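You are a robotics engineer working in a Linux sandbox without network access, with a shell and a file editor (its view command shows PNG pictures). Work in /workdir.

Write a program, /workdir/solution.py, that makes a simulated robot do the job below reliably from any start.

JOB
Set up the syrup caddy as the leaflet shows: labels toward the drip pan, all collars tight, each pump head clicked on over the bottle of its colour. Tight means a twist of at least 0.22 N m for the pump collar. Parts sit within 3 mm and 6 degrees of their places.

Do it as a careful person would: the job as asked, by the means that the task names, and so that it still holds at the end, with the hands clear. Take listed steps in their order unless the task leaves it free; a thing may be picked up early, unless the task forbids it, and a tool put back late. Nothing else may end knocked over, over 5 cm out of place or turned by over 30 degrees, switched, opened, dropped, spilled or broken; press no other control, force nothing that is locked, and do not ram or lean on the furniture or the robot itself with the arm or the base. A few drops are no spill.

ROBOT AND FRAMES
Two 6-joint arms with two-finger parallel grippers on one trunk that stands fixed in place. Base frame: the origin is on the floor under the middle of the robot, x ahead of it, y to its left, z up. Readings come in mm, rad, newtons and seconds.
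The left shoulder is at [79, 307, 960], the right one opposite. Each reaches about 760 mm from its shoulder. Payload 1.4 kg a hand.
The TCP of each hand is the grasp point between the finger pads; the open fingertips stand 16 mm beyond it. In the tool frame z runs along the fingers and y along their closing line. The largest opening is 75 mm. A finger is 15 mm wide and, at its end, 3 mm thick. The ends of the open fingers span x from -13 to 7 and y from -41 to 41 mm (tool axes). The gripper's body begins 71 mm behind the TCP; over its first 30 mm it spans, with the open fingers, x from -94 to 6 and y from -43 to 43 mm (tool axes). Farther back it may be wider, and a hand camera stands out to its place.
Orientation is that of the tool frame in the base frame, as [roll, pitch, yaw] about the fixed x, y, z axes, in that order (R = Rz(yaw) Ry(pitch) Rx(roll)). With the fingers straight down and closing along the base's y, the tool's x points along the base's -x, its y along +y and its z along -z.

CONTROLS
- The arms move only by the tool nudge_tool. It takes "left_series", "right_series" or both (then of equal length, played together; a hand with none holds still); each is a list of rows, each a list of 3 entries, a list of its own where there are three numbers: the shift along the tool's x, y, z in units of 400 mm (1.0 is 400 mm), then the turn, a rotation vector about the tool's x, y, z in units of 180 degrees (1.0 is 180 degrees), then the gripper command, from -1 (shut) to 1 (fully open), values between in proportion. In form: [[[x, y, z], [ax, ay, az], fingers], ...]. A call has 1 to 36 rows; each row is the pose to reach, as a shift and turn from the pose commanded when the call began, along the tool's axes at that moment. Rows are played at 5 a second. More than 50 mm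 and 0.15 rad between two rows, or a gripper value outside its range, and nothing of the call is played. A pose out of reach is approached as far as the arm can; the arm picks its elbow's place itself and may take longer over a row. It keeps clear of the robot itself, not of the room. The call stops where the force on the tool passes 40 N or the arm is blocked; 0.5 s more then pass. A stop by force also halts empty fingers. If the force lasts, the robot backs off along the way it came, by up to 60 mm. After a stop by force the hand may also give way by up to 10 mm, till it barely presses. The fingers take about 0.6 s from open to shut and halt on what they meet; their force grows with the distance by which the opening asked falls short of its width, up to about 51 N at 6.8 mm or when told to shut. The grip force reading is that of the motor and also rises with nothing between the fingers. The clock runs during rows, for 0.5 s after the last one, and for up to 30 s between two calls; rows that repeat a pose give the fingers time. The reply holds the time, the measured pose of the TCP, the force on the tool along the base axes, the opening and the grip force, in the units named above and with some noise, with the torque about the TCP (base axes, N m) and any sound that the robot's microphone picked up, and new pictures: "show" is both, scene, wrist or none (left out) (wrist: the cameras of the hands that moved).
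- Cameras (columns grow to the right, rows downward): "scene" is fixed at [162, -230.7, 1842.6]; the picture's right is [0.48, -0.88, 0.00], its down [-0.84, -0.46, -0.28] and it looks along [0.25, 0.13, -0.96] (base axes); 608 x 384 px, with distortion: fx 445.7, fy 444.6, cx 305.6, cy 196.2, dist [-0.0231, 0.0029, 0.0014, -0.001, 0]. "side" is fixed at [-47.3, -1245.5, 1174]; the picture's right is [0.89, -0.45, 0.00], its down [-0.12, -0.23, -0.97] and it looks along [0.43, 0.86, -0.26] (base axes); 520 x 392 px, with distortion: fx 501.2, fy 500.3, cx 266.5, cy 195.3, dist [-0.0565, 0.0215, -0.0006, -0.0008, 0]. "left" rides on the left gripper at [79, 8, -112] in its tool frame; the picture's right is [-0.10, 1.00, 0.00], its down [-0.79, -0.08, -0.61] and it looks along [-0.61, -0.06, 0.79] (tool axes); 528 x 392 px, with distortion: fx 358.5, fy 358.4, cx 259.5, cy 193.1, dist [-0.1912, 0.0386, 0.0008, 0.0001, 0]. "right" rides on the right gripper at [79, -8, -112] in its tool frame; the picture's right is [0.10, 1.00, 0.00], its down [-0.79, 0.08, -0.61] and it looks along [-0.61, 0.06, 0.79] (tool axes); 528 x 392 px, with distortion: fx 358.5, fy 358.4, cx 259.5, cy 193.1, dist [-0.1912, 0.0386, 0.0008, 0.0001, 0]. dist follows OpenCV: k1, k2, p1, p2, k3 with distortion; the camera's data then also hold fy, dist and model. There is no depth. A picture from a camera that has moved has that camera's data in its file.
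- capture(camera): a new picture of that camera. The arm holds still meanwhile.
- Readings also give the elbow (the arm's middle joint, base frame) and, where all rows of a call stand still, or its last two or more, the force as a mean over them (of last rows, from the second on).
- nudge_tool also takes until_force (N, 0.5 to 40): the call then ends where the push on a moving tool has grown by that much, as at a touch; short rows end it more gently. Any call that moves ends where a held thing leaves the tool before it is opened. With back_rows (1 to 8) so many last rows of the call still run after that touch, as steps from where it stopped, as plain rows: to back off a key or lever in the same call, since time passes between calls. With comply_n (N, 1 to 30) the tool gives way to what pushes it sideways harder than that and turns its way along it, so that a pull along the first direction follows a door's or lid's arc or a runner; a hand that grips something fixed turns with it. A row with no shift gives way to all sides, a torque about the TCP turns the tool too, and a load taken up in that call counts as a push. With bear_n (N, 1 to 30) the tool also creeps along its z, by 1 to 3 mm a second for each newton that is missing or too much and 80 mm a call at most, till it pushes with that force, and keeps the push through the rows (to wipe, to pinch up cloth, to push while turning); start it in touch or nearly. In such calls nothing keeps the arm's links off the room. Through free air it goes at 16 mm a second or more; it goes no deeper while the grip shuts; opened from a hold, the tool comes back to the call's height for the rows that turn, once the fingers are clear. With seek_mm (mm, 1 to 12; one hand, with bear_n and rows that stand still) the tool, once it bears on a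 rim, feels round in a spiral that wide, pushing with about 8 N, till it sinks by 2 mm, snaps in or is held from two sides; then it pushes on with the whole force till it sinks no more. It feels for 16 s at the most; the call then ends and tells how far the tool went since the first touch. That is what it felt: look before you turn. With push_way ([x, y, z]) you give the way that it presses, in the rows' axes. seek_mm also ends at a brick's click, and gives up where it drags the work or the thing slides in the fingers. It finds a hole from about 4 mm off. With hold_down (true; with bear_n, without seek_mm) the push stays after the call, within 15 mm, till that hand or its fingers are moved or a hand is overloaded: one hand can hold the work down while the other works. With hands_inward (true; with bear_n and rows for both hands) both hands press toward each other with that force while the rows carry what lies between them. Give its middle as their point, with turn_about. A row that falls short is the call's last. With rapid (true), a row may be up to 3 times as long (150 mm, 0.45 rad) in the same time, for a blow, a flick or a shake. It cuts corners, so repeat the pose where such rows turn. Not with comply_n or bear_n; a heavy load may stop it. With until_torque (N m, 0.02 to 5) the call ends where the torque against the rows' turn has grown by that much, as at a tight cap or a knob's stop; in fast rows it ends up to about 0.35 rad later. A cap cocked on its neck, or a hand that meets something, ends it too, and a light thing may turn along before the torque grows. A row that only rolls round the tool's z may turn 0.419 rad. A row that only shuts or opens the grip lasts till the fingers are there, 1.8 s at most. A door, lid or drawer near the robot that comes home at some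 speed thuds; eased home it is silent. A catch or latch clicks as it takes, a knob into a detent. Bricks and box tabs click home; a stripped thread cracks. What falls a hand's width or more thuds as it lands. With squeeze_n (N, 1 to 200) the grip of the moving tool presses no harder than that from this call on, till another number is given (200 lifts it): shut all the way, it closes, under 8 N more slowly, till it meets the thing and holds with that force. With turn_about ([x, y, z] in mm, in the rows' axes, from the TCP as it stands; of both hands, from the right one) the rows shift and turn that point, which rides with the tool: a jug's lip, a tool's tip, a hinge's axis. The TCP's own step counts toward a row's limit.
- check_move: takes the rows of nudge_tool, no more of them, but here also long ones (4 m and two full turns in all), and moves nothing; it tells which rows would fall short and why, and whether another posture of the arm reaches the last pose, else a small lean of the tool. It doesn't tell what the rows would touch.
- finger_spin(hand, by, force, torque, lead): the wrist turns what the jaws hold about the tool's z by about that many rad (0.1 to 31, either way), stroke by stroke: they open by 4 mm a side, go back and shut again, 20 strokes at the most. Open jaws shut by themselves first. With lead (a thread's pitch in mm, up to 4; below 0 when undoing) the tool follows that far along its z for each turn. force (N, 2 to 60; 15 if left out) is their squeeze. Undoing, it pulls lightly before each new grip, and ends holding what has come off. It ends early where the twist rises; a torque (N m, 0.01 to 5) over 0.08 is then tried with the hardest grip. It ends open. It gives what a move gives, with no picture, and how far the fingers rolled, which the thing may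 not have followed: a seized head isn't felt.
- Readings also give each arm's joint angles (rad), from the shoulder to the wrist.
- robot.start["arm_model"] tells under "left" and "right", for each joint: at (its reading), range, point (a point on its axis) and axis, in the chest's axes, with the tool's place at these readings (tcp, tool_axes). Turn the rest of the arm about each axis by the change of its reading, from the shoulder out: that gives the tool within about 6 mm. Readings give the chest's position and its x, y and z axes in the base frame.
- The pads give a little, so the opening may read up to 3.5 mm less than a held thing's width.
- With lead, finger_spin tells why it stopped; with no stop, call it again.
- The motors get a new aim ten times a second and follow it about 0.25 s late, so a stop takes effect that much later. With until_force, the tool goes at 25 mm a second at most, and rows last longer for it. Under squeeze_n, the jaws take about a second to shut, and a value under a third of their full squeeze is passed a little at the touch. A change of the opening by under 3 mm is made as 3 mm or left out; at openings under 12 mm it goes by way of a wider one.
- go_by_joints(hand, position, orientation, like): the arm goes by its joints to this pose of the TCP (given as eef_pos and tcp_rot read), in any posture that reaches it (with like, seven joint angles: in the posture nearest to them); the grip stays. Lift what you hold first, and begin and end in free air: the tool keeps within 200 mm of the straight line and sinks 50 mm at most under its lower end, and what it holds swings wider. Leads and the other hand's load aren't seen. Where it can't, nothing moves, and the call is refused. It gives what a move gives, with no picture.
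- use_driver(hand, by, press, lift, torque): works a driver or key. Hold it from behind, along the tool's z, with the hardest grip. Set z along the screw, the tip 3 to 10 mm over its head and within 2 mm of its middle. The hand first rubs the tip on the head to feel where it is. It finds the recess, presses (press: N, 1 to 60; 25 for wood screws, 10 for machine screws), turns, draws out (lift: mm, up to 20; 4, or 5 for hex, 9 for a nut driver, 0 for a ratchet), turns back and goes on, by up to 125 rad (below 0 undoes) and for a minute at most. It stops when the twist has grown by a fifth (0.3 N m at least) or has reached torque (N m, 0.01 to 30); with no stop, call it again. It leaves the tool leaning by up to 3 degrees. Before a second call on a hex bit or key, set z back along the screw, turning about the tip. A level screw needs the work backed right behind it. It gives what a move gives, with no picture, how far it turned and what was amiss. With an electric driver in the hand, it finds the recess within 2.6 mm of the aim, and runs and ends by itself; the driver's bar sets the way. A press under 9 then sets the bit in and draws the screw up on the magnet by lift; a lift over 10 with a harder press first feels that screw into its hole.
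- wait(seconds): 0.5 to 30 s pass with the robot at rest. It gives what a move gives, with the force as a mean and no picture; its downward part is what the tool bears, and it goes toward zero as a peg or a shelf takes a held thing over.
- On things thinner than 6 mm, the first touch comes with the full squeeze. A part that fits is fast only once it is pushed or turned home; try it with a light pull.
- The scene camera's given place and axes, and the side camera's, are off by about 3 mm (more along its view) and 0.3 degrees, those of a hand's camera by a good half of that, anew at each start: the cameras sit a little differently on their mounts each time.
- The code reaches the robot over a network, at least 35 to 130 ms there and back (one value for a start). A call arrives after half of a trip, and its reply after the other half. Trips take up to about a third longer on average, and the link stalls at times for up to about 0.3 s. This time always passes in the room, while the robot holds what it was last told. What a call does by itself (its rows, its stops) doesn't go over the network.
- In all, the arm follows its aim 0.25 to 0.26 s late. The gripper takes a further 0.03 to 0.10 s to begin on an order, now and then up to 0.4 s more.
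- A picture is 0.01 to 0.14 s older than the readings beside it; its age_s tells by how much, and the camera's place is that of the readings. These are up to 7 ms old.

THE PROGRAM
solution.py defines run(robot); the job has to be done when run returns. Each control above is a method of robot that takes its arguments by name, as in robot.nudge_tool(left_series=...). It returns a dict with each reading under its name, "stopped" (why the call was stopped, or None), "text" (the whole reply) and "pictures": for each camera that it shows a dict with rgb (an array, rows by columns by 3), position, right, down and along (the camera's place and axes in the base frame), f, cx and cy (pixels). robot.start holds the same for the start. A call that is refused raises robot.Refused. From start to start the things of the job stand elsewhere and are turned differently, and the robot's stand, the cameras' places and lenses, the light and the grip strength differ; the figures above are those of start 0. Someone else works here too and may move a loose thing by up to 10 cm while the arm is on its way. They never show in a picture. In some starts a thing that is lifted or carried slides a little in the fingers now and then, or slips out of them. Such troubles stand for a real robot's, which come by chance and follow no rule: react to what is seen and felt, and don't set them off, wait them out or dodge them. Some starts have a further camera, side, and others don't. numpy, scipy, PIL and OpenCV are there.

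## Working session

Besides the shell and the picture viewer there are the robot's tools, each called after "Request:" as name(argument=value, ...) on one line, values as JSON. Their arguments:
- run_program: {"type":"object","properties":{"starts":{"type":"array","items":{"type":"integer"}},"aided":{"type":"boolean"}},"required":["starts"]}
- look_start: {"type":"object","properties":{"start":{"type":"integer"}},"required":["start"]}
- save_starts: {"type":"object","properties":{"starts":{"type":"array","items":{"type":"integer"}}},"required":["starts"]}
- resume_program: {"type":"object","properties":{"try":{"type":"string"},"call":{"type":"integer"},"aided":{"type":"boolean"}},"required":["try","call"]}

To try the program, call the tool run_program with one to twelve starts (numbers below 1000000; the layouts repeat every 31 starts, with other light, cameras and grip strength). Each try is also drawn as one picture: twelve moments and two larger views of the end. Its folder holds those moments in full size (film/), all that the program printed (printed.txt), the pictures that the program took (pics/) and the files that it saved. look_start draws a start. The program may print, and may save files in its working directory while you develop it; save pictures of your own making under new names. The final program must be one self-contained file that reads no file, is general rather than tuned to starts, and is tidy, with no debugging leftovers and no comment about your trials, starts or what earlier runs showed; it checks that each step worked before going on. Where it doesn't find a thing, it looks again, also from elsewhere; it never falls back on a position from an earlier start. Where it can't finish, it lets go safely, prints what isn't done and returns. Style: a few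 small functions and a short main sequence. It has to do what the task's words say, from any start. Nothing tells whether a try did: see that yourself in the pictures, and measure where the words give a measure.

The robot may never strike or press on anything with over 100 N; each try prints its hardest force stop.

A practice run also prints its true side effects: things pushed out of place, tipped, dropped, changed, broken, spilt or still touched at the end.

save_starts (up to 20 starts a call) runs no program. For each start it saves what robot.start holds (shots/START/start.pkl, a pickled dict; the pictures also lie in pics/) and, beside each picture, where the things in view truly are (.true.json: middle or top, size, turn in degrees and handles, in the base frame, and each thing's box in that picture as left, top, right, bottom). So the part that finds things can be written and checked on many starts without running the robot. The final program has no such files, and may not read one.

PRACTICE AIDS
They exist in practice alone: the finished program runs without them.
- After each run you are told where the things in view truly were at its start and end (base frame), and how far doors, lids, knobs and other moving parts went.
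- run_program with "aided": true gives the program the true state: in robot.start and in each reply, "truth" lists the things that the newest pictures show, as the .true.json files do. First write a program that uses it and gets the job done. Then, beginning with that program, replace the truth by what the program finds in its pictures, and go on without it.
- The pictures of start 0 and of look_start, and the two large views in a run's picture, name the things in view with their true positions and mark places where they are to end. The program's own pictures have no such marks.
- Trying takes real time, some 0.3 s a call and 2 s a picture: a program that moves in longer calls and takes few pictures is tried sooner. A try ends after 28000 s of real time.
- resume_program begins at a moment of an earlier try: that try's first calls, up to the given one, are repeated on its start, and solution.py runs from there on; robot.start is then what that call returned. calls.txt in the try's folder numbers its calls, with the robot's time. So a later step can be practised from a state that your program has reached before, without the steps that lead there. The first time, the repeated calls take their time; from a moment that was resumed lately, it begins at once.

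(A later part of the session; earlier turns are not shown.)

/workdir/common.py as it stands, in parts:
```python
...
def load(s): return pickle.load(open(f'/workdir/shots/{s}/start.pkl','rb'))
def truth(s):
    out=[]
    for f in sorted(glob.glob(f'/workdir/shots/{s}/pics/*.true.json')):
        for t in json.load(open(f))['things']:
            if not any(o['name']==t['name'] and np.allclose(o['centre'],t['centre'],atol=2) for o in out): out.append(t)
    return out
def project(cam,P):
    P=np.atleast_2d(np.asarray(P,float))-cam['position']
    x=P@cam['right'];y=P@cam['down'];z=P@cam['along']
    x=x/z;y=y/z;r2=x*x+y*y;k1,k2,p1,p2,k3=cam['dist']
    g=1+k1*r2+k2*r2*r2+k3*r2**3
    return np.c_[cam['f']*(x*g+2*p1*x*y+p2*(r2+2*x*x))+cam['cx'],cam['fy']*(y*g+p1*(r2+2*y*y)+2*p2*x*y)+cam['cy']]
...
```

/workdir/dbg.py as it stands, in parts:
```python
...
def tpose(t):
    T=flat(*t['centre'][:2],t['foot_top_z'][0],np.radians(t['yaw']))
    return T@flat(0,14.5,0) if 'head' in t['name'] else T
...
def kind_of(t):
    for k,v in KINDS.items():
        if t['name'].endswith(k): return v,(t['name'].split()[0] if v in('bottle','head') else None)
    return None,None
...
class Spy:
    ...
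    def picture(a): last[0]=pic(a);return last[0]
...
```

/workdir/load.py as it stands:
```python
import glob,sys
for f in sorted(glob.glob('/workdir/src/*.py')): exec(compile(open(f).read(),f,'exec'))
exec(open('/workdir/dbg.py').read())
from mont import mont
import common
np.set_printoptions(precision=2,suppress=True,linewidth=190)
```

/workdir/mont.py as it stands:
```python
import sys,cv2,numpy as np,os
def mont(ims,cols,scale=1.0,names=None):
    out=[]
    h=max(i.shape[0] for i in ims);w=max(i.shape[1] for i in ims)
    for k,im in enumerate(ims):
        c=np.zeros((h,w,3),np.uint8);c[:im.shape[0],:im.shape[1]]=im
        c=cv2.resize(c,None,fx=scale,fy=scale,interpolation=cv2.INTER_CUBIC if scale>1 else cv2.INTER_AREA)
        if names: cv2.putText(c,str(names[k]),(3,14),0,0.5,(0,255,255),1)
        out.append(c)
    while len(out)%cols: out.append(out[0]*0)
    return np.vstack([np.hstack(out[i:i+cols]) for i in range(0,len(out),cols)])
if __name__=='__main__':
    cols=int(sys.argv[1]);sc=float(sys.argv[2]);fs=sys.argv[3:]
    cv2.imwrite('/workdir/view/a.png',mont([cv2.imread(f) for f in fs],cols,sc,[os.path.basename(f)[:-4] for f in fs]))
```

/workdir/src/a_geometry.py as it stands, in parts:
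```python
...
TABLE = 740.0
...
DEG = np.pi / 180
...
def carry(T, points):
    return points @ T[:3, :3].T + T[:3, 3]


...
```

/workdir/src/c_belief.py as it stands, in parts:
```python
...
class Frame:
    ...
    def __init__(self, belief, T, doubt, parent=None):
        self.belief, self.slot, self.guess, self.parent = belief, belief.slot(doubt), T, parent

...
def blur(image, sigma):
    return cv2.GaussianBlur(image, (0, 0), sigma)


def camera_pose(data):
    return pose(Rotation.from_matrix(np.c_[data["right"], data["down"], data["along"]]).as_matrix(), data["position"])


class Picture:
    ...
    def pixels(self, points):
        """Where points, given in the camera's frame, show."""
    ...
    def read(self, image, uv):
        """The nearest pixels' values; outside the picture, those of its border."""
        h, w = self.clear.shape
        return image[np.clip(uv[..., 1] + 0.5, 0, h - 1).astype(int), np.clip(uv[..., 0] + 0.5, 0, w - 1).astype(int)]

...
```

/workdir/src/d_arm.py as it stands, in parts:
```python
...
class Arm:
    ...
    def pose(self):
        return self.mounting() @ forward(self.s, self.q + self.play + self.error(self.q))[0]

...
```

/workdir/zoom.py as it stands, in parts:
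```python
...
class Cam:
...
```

View /workdir/view/a.png

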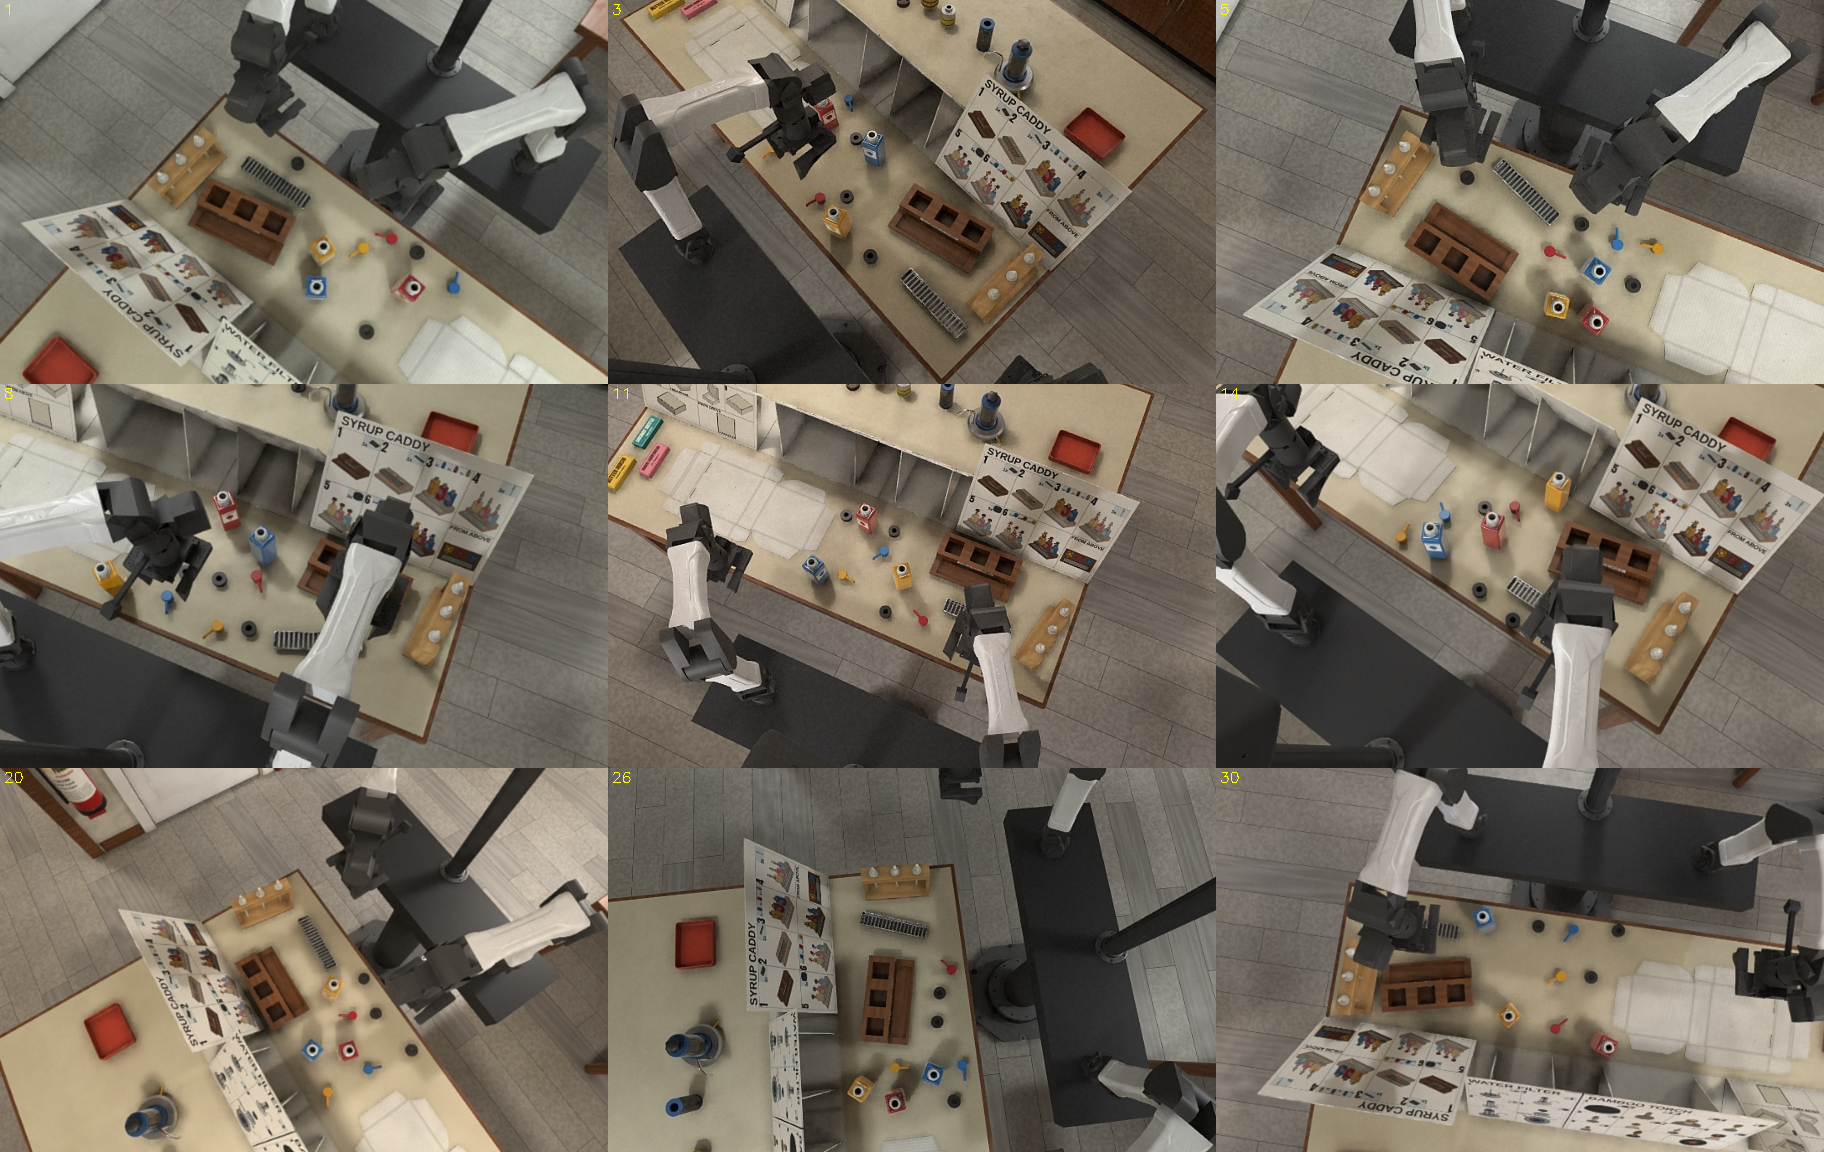

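```bash
cd /workdir && cat > t27.py <<'E'
from load import *
D={}
for s in range(40):
    d=common.load(s);cam=d['pictures']['scene'];L=np.log(cam['rgb'].astype(np.float32)+8)
    tr=[t for t in common.truth(s) if kind_of(t)[0] and 'size' in t]
    def at(P):
        uv=common.project(cam,P).round().astype(int);ok=(uv[:,0]>0)&(uv[:,0]<607)&(uv[:,1]>0)&(uv[:,1]<383);return L[uv[ok,1],uv[ok,0]]
    g=np.array([[x,y,740] for x in range(300,560,8) for y in range(-300,300,8)],float);v=at(g)
    warm=(v[:,0]-v[:,2]>.1)&(v[:,0]-v[:,2]<.45)&(v[:,0]-v[:,1]<.17);v=v[warm];v=v[v[:,1]>np.percentile(v[:,1],40)];tab=np.median(v,0)
    D.setdefault('tab',[]).append(np.array([[tab[0]-tab[1],tab[2]-tab[1],tab[1]]]))
    def add(k,P):
        v=at(P)-tab;D.setdefault(k,[]).append(np.c_[v[:,0]-v[:,1],v[:,2]-v[:,1],v[:,1]])
    add('table',g[::7])
    for t in tr:
        k,col=kind_of(t);T=tpose(t);a=np.arange(12)*np.pi/6;c=np.c_[np.cos(a),np.sin(a),0*a]
        if k=='head': add(col+'head',carry(T,c*6+[0,0,25]))
        if k=='bottle':
            add(col+'top',carry(T,np.array([[18,18,106],[-18,18,106],[18,-18,106],[-18,-18,106.]])))
            e=carry(inv(T),cam['position'])
            for n in ([1,0],[-1,0],[0,1]):
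                if e[:2]@n>200: add(col+'side',carry(T,np.array([[n[0]*23+n[1]*u,n[1]*23+n[0]*u,z] for u in(-8,8) for z in(30,50,70)],float)))
        if k=='collar': add(k,carry(T,c*12+[0,0,15]))
        if k=='caddy': add(k,carry(T,np.array([[x,y,z] for x in(-110,-39,39,110) for y,z in((28,42),(58,42),(-38,12),(-3,42))],float)))
        if k=='pan': add(k,carry(T,np.array([[x,0,18] for x in range(-90,90,7)],float)))
        if k=='rack': add(k,carry(T,np.array([[x,y,112] for x in(-85,-30,30,85) for y in(-12,0,12)],float)))
for k,v in D.items():
    v=np.vstack(v);print('%-11s'%k,len(v),*[np.percentile(v[:,j],[5,25,50,75,95]) for j in range(3)])
E
python3 t27.py
```

```text
tab         40 [0.02 0.05 0.08 0.1  0.12] [-0.23 -0.19 -0.18 -0.15 -0.12] [4.84 5.02 5.06 5.1  5.2 ]
table       14156 [-0.06 -0.01  0.    0.02  0.31] [-0.2  -0.02  0.    0.03  0.15] [-1.17 -0.55 -0.14 -0.01  0.14]
caddy       640 [-0.05  0.24  0.29  0.32  0.36] [-0.25 -0.19 -0.15 -0.08  0.13] [-1.12 -0.86 -0.76 -0.66 -0.39]
yellowtop   160 [0.02 0.11 0.17 0.22 0.27] [-0.78 -0.5  -0.33 -0.17  0.01] [-0.49 -0.27 -0.14 -0.02  0.11]
yellowside  162 [0.09 0.16 0.2  0.24 0.29] [-0.8  -0.61 -0.37 -0.24 -0.11] [-0.74 -0.43 -0.28 -0.18 -0.07]
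redtop      160 [0.   0.15 0.36 0.59 0.82] [0.   0.05 0.1  0.14 0.17] [-1.14 -0.81 -0.53 -0.15  0.15]
redside     198 [0.01 0.23 0.34 0.53 0.74] [-0.07 -0.01  0.01  0.04  0.12] [-1.16 -0.83 -0.62 -0.44 -0.17]
bluetop     160 [-0.55 -0.39 -0.24 -0.14 -0.02] [0.05 0.23 0.34 0.45 0.52] [-0.64 -0.48 -0.32 -0.14  0.16]
blueside    210 [-0.39 -0.26 -0.17 -0.09 -0.05] [0.1  0.18 0.28 0.37 0.45] [-0.7  -0.49 -0.36 -0.24 -0.1 ]
pan         1040 [-0.08 -0.06 -0.04 -0.03 -0.01] [0.08 0.11 0.12 0.14 0.17] [-1.28 -0.98 -0.73 -0.43  0.05]
collar      1440 [-0.07 -0.04 -0.03 -0.    0.03] [-0.01  0.04  0.1   0.13  0.16] [-1.57 -1.2  -0.95 -0.6  -0.16]
yellowhead  480 [0.   0.2  0.24 0.26 0.29] [-1.1  -0.87 -0.65 -0.44 -0.  ] [-0.76 -0.18 -0.11 -0.03  0.08]
redhead     480 [0.23 0.55 0.78 0.98 1.15] [0.02 0.12 0.16 0.2  0.26] [-1.3  -1.15 -1.02 -0.66 -0.24]
bluehead    480 [-0.78 -0.65 -0.45 -0.35 -0.11] [0.18 0.41 0.47 0.54 0.58] [-0.64 -0.43 -0.35 -0.22 -0.06]
rack        300 [0.09 0.16 0.17 0.18 0.2 ] [-0.28 -0.25 -0.24 -0.22 -0.08] [-0.46 -0.32 -0.27 -0.21 -0.14]
```

```bash
cd /workdir && ls runs/012_start28/o | head -40 | tr '\n' ' '; python3 -c "
from load import *
import zoom
fs=sorted(glob.glob('runs/012_start28/o/*.pkl'));fs=[fs[i] for i in (0,1,3,4,16,17,26,27,36)]
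ims=[pickle.load(open(f,'rb'))['data']['rgb'][...,::-1] for f in fs]
cv2.imwrite('view/a.png',mont(ims,3,1,[f[-8:-4] for f in fs]))"
```

```text
0011.jpg 0011.pkl 0013.jpg 0013.pkl 0015.jpg 0015.pkl 0018.jpg 0018.pkl 0020.jpg 0020.pkl 0022.jpg 0022.pkl 0025.jpg 0025.pkl 0027.jpg 0027.pkl 0030.jpg 0030.pkl 0032.jpg 0032.pkl 0034.jpg 0034.pkl 0039.jpg 0039.pkl 0041.jpg 0041.pkl 0045.jpg 0045.pkl 0047.jpg 0047.pkl 0050.jpg 0050.pkl 0053.jpg 0053.pkl 0056.jpg 0056.pkl 0060.jpg 0060.pkl 0062.jpg 0062.pkl 
```

View /workdir/view/a.png

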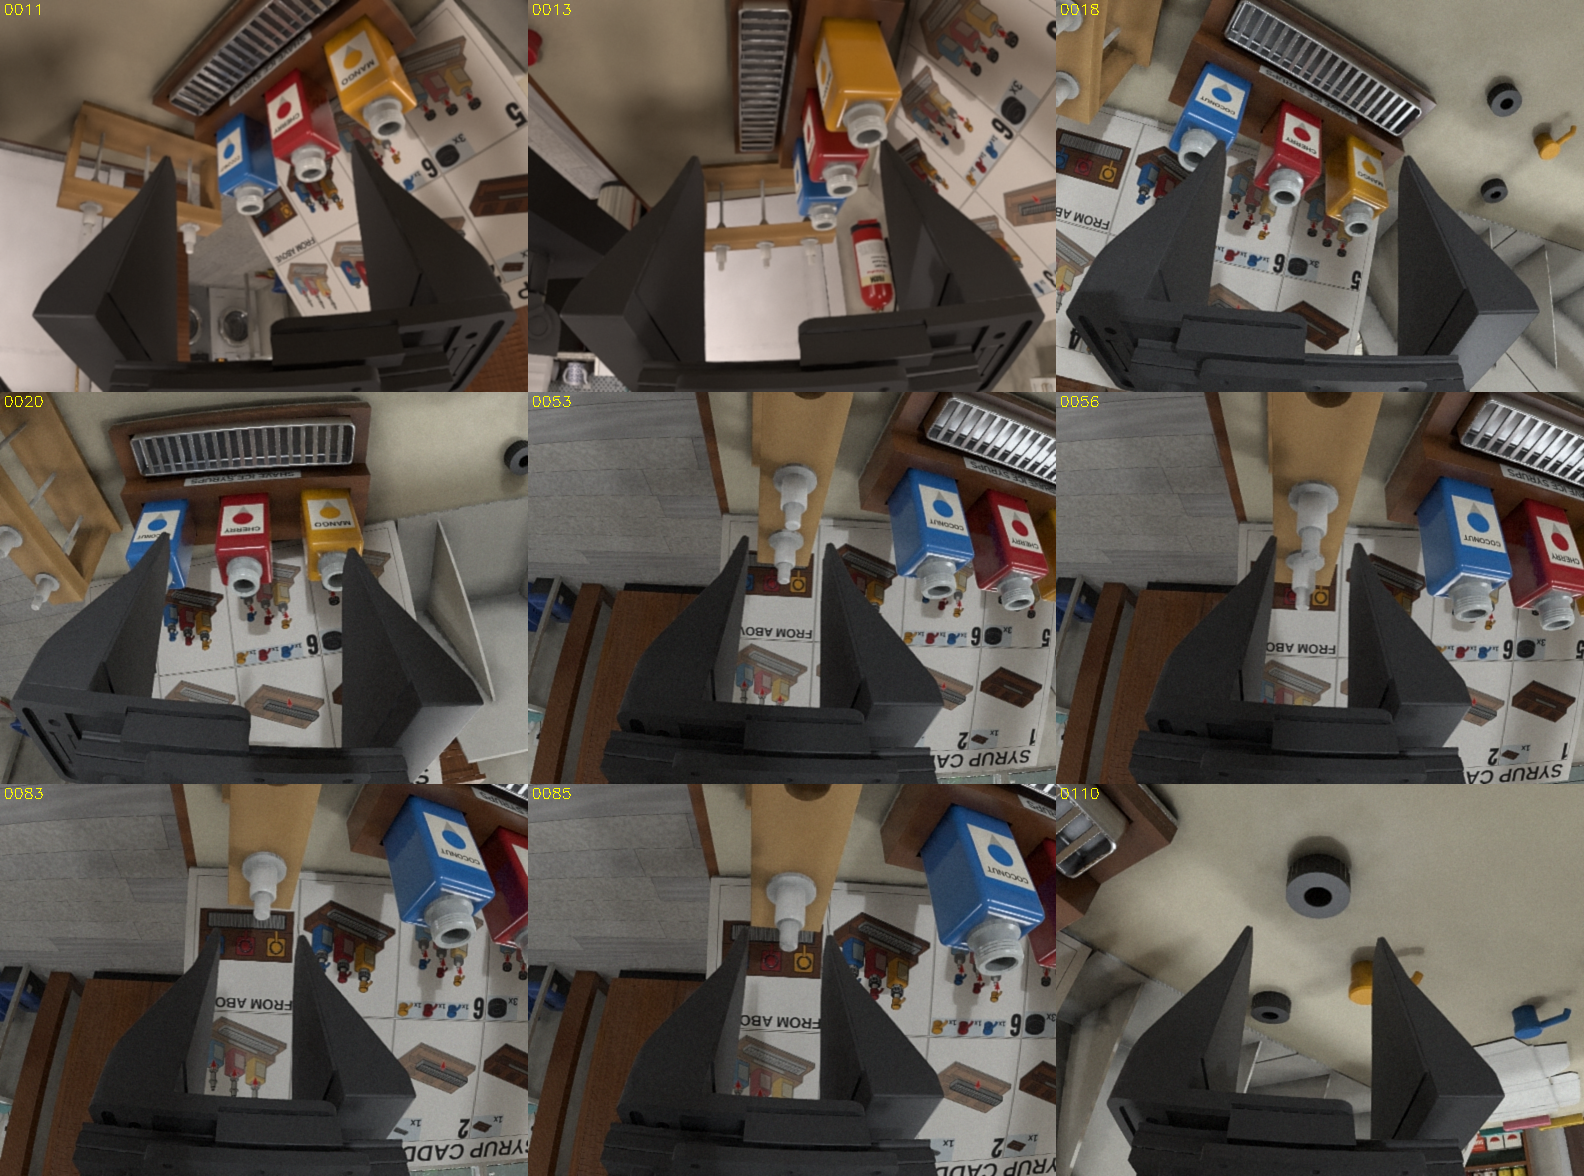

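```bash
cd /workdir && cd src && mv a_geometry.py 10_geometry.py && mv b_shapes.py 20_shapes.py && mv c_belief.py 30_belief.py && mv d_arm.py 50_arm.py && mv e_plan.py 60_plan.py && mv f_cell.py 70_cell.py && mv g_steps.py 80_steps.py && cd .. && cat > mk.sh <<'E'
#!/bin/bash
# ./mk.sh eN.py : experiment build (no main);  ./mk.sh dbg : main + logging;  ./mk.sh : final build
if [ "$1" = dbg ]; then cat src/*.py dbg.py dbg_run.py > solution.py
elif [ -n "$1" ]; then cat src/[1-8]*.py dbg.py $1 > solution.py; else cat src/*.py > solution.py; fi
python3 -m py_compile solution.py && wc -l solution.py
E
cat > src/40_find.py <<'E'
# ---------------------------------------------------------------- finding parts by colour and silhouette

def band(v, low, high, soft):
    return np.clip(np.minimum(v - low, high - v) / soft + 0.5, 0, 1)


def ratios(picture):
    """For each pixel the logarithms of red over green, of blue over green, and of green."""
    r, g, b = np.log(blur(picture.data["rgb"].astype(np.float32), 0.6) + 8).transpose(2, 0, 1)
    return np.dstack([r - g, b - g, g])


def table_colour(picture):
    grid = np.array([[x, y, TABLE] for x in range(280, 600, 8) for y in range(-400, 400, 8)], float)
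    uv = picture.pixels(carry(inv(picture.camera.pose()), grid))
    v = picture.read(ratios(picture), uv[picture.read(picture.clear, uv) > 0])
    v = v[(np.abs(v[:, 0] - v[:, 1] - 0.28) < 0.19) & (np.abs(v[:, 0] - 0.06) < 0.12)]
    return np.median(v[v[:, 2] >= np.percentile(v[:, 2], 50)], 0) if len(v) > 20 else None


def paints(picture):
    """For each colour or material, how much each pixel looks like it. The table serves as the white card."""
    if picture.camera.table is None:
        picture.camera.table = table_colour(picture)
    red, blue, light = (ratios(picture) - picture.camera.table).astype(np.float32).transpose(2, 0, 1)
    hue, deep = np.arctan2(blue, red) / DEG, np.hypot(red, blue)
    grey = band(deep, -1, 0.26, 0.1) * np.maximum(band(blue - red, 0.075, 9, 0.06), band(light, -9, -1.2, 0.3))
    return {"red": band(hue, -12, 38, 10) * band(deep, 0.17, 9, 0.15),
            "blue": band(hue, 108, 160, 10) * band(deep, 0.25, 9, 0.12),
            "yellow": band(hue, -88, -46, 10) * band(deep, 0.27, 9, 0.25),
            "caddy": band(hue, -45, -8, 10) * band(deep, 0.15, 0.6, 0.1) * band(light, -9, -0.35, 0.2),
            "rack": band(hue, -72, -38, 10) * band(deep, 0.16, 0.55, 0.1),
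            "collar": grey * band(light, -9, -0.4, 0.3),
            "pan": grey * band(blur(light, 2), -9, -0.1, 0.2),
            "pump": grey * band(light, -0.6, 9, 0.3),
            "table": band(deep, -1, 0.1, 0.08) * band(light, -1.0, 9, 0.4)}


E
sed -i 's/        self.belief, self.slot, self.guess, self.parent = belief, belief.slot(doubt), T, parent/&\n        self.table = None/' src/30_belief.py
cat > t28.py <<'E'
from load import *
import zoom
COL=dict(red=(0,0,255),blue=(255,0,0),yellow=(0,255,255),caddy=(0,70,140),rack=(0,160,0),collar=(255,0,255),pan=(255,255,0),pump=(255,255,255),table=(90,90,90))
def show(pic):
    P=paints(pic);im=np.zeros(pic.clear.shape+(3,))
    for k in ('table','pump','pan','collar','rack','caddy','yellow','red','blue'): im=im*(1-P[k][...,None])+P[k][...,None]*COL[k]
    return im.astype(np.uint8)
ims=[]
for s in (1,5,14,26):
    d=common.load(s)['pictures']['scene'];c=zoom.Cam(camera_pose(d),None);c.table=None;ims.append(show(Picture(d,c)))
for run,n in (('012_start28',11),('012_start28',18),('012_start28',110),('011_start28',None),('011_start28',None)):
    fs=sorted(glob.glob('runs/%s/o/*.pkl'%run));f='runs/%s/o/%04d.pkl'%(run,n) if n else fs[len(ims)%2*3+1]
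    d=pickle.load(open(f,'rb'));p=d['post'];c=zoom.Cam(p['cam'],p['mount']);c.table=None;ims.append(show(Picture(d['data'],c,p['opening'])));print(c.table)
cv2.imwrite('view/a.png',mont(ims,3))
E
python3 t28.py
```

```text
[ 0.13 -0.18  4.82]
[ 0.03 -0.11  5.08]
[ 0.03 -0.11  5.04]Traceback (most recent call last):
  File "/workdir/t28.py", line 12, in <module>
    fs=sorted(glob.glob('runs/%s/o/*.pkl'%run));f='runs/%s/o/%04d.pkl'%(run,n) if n else fs[len(ims)%2*3+1]
                                                                                         ~~^^^^^^^^^^^^^^^^
IndexError: list index out of range
```

View /workdir/view/a.png

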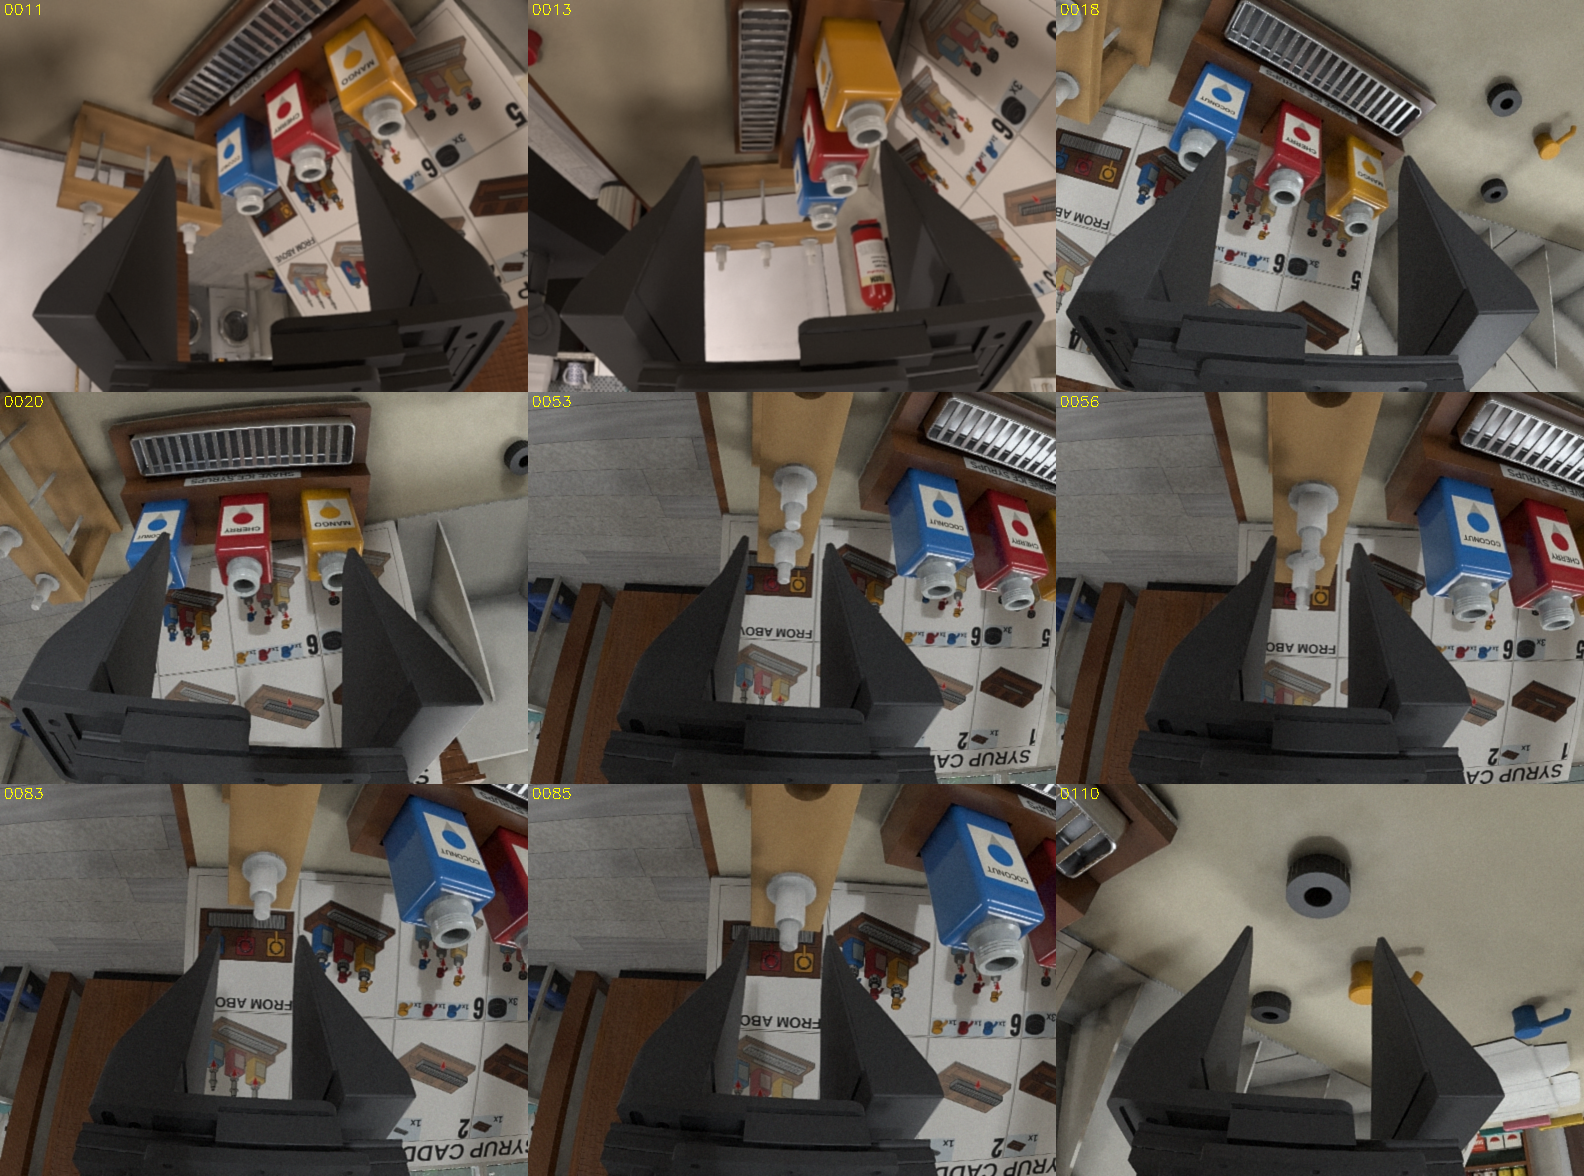

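```bash
cd /workdir && ls src && sed -i "s/('011_start28',None),('011_start28',None)/('017_start28',None),('017_start28',None)/; s/fs\[len(ims)%2\*3+1\]/fs[9+len(ims)%2*26]/" t28.py && python3 t28.py
```

```text
10_geometry.py
20_shapes.py
30_belief.py
40_find.py
50_arm.py
60_plan.py
70_cell.py
80_steps.py
[ 0.13 -0.18  4.82]
[ 0.03 -0.11  5.08]
[ 0.03 -0.11  5.04]
[ 0.03 -0.11  5.12]
[ 0.13 -0.18  4.85]
```

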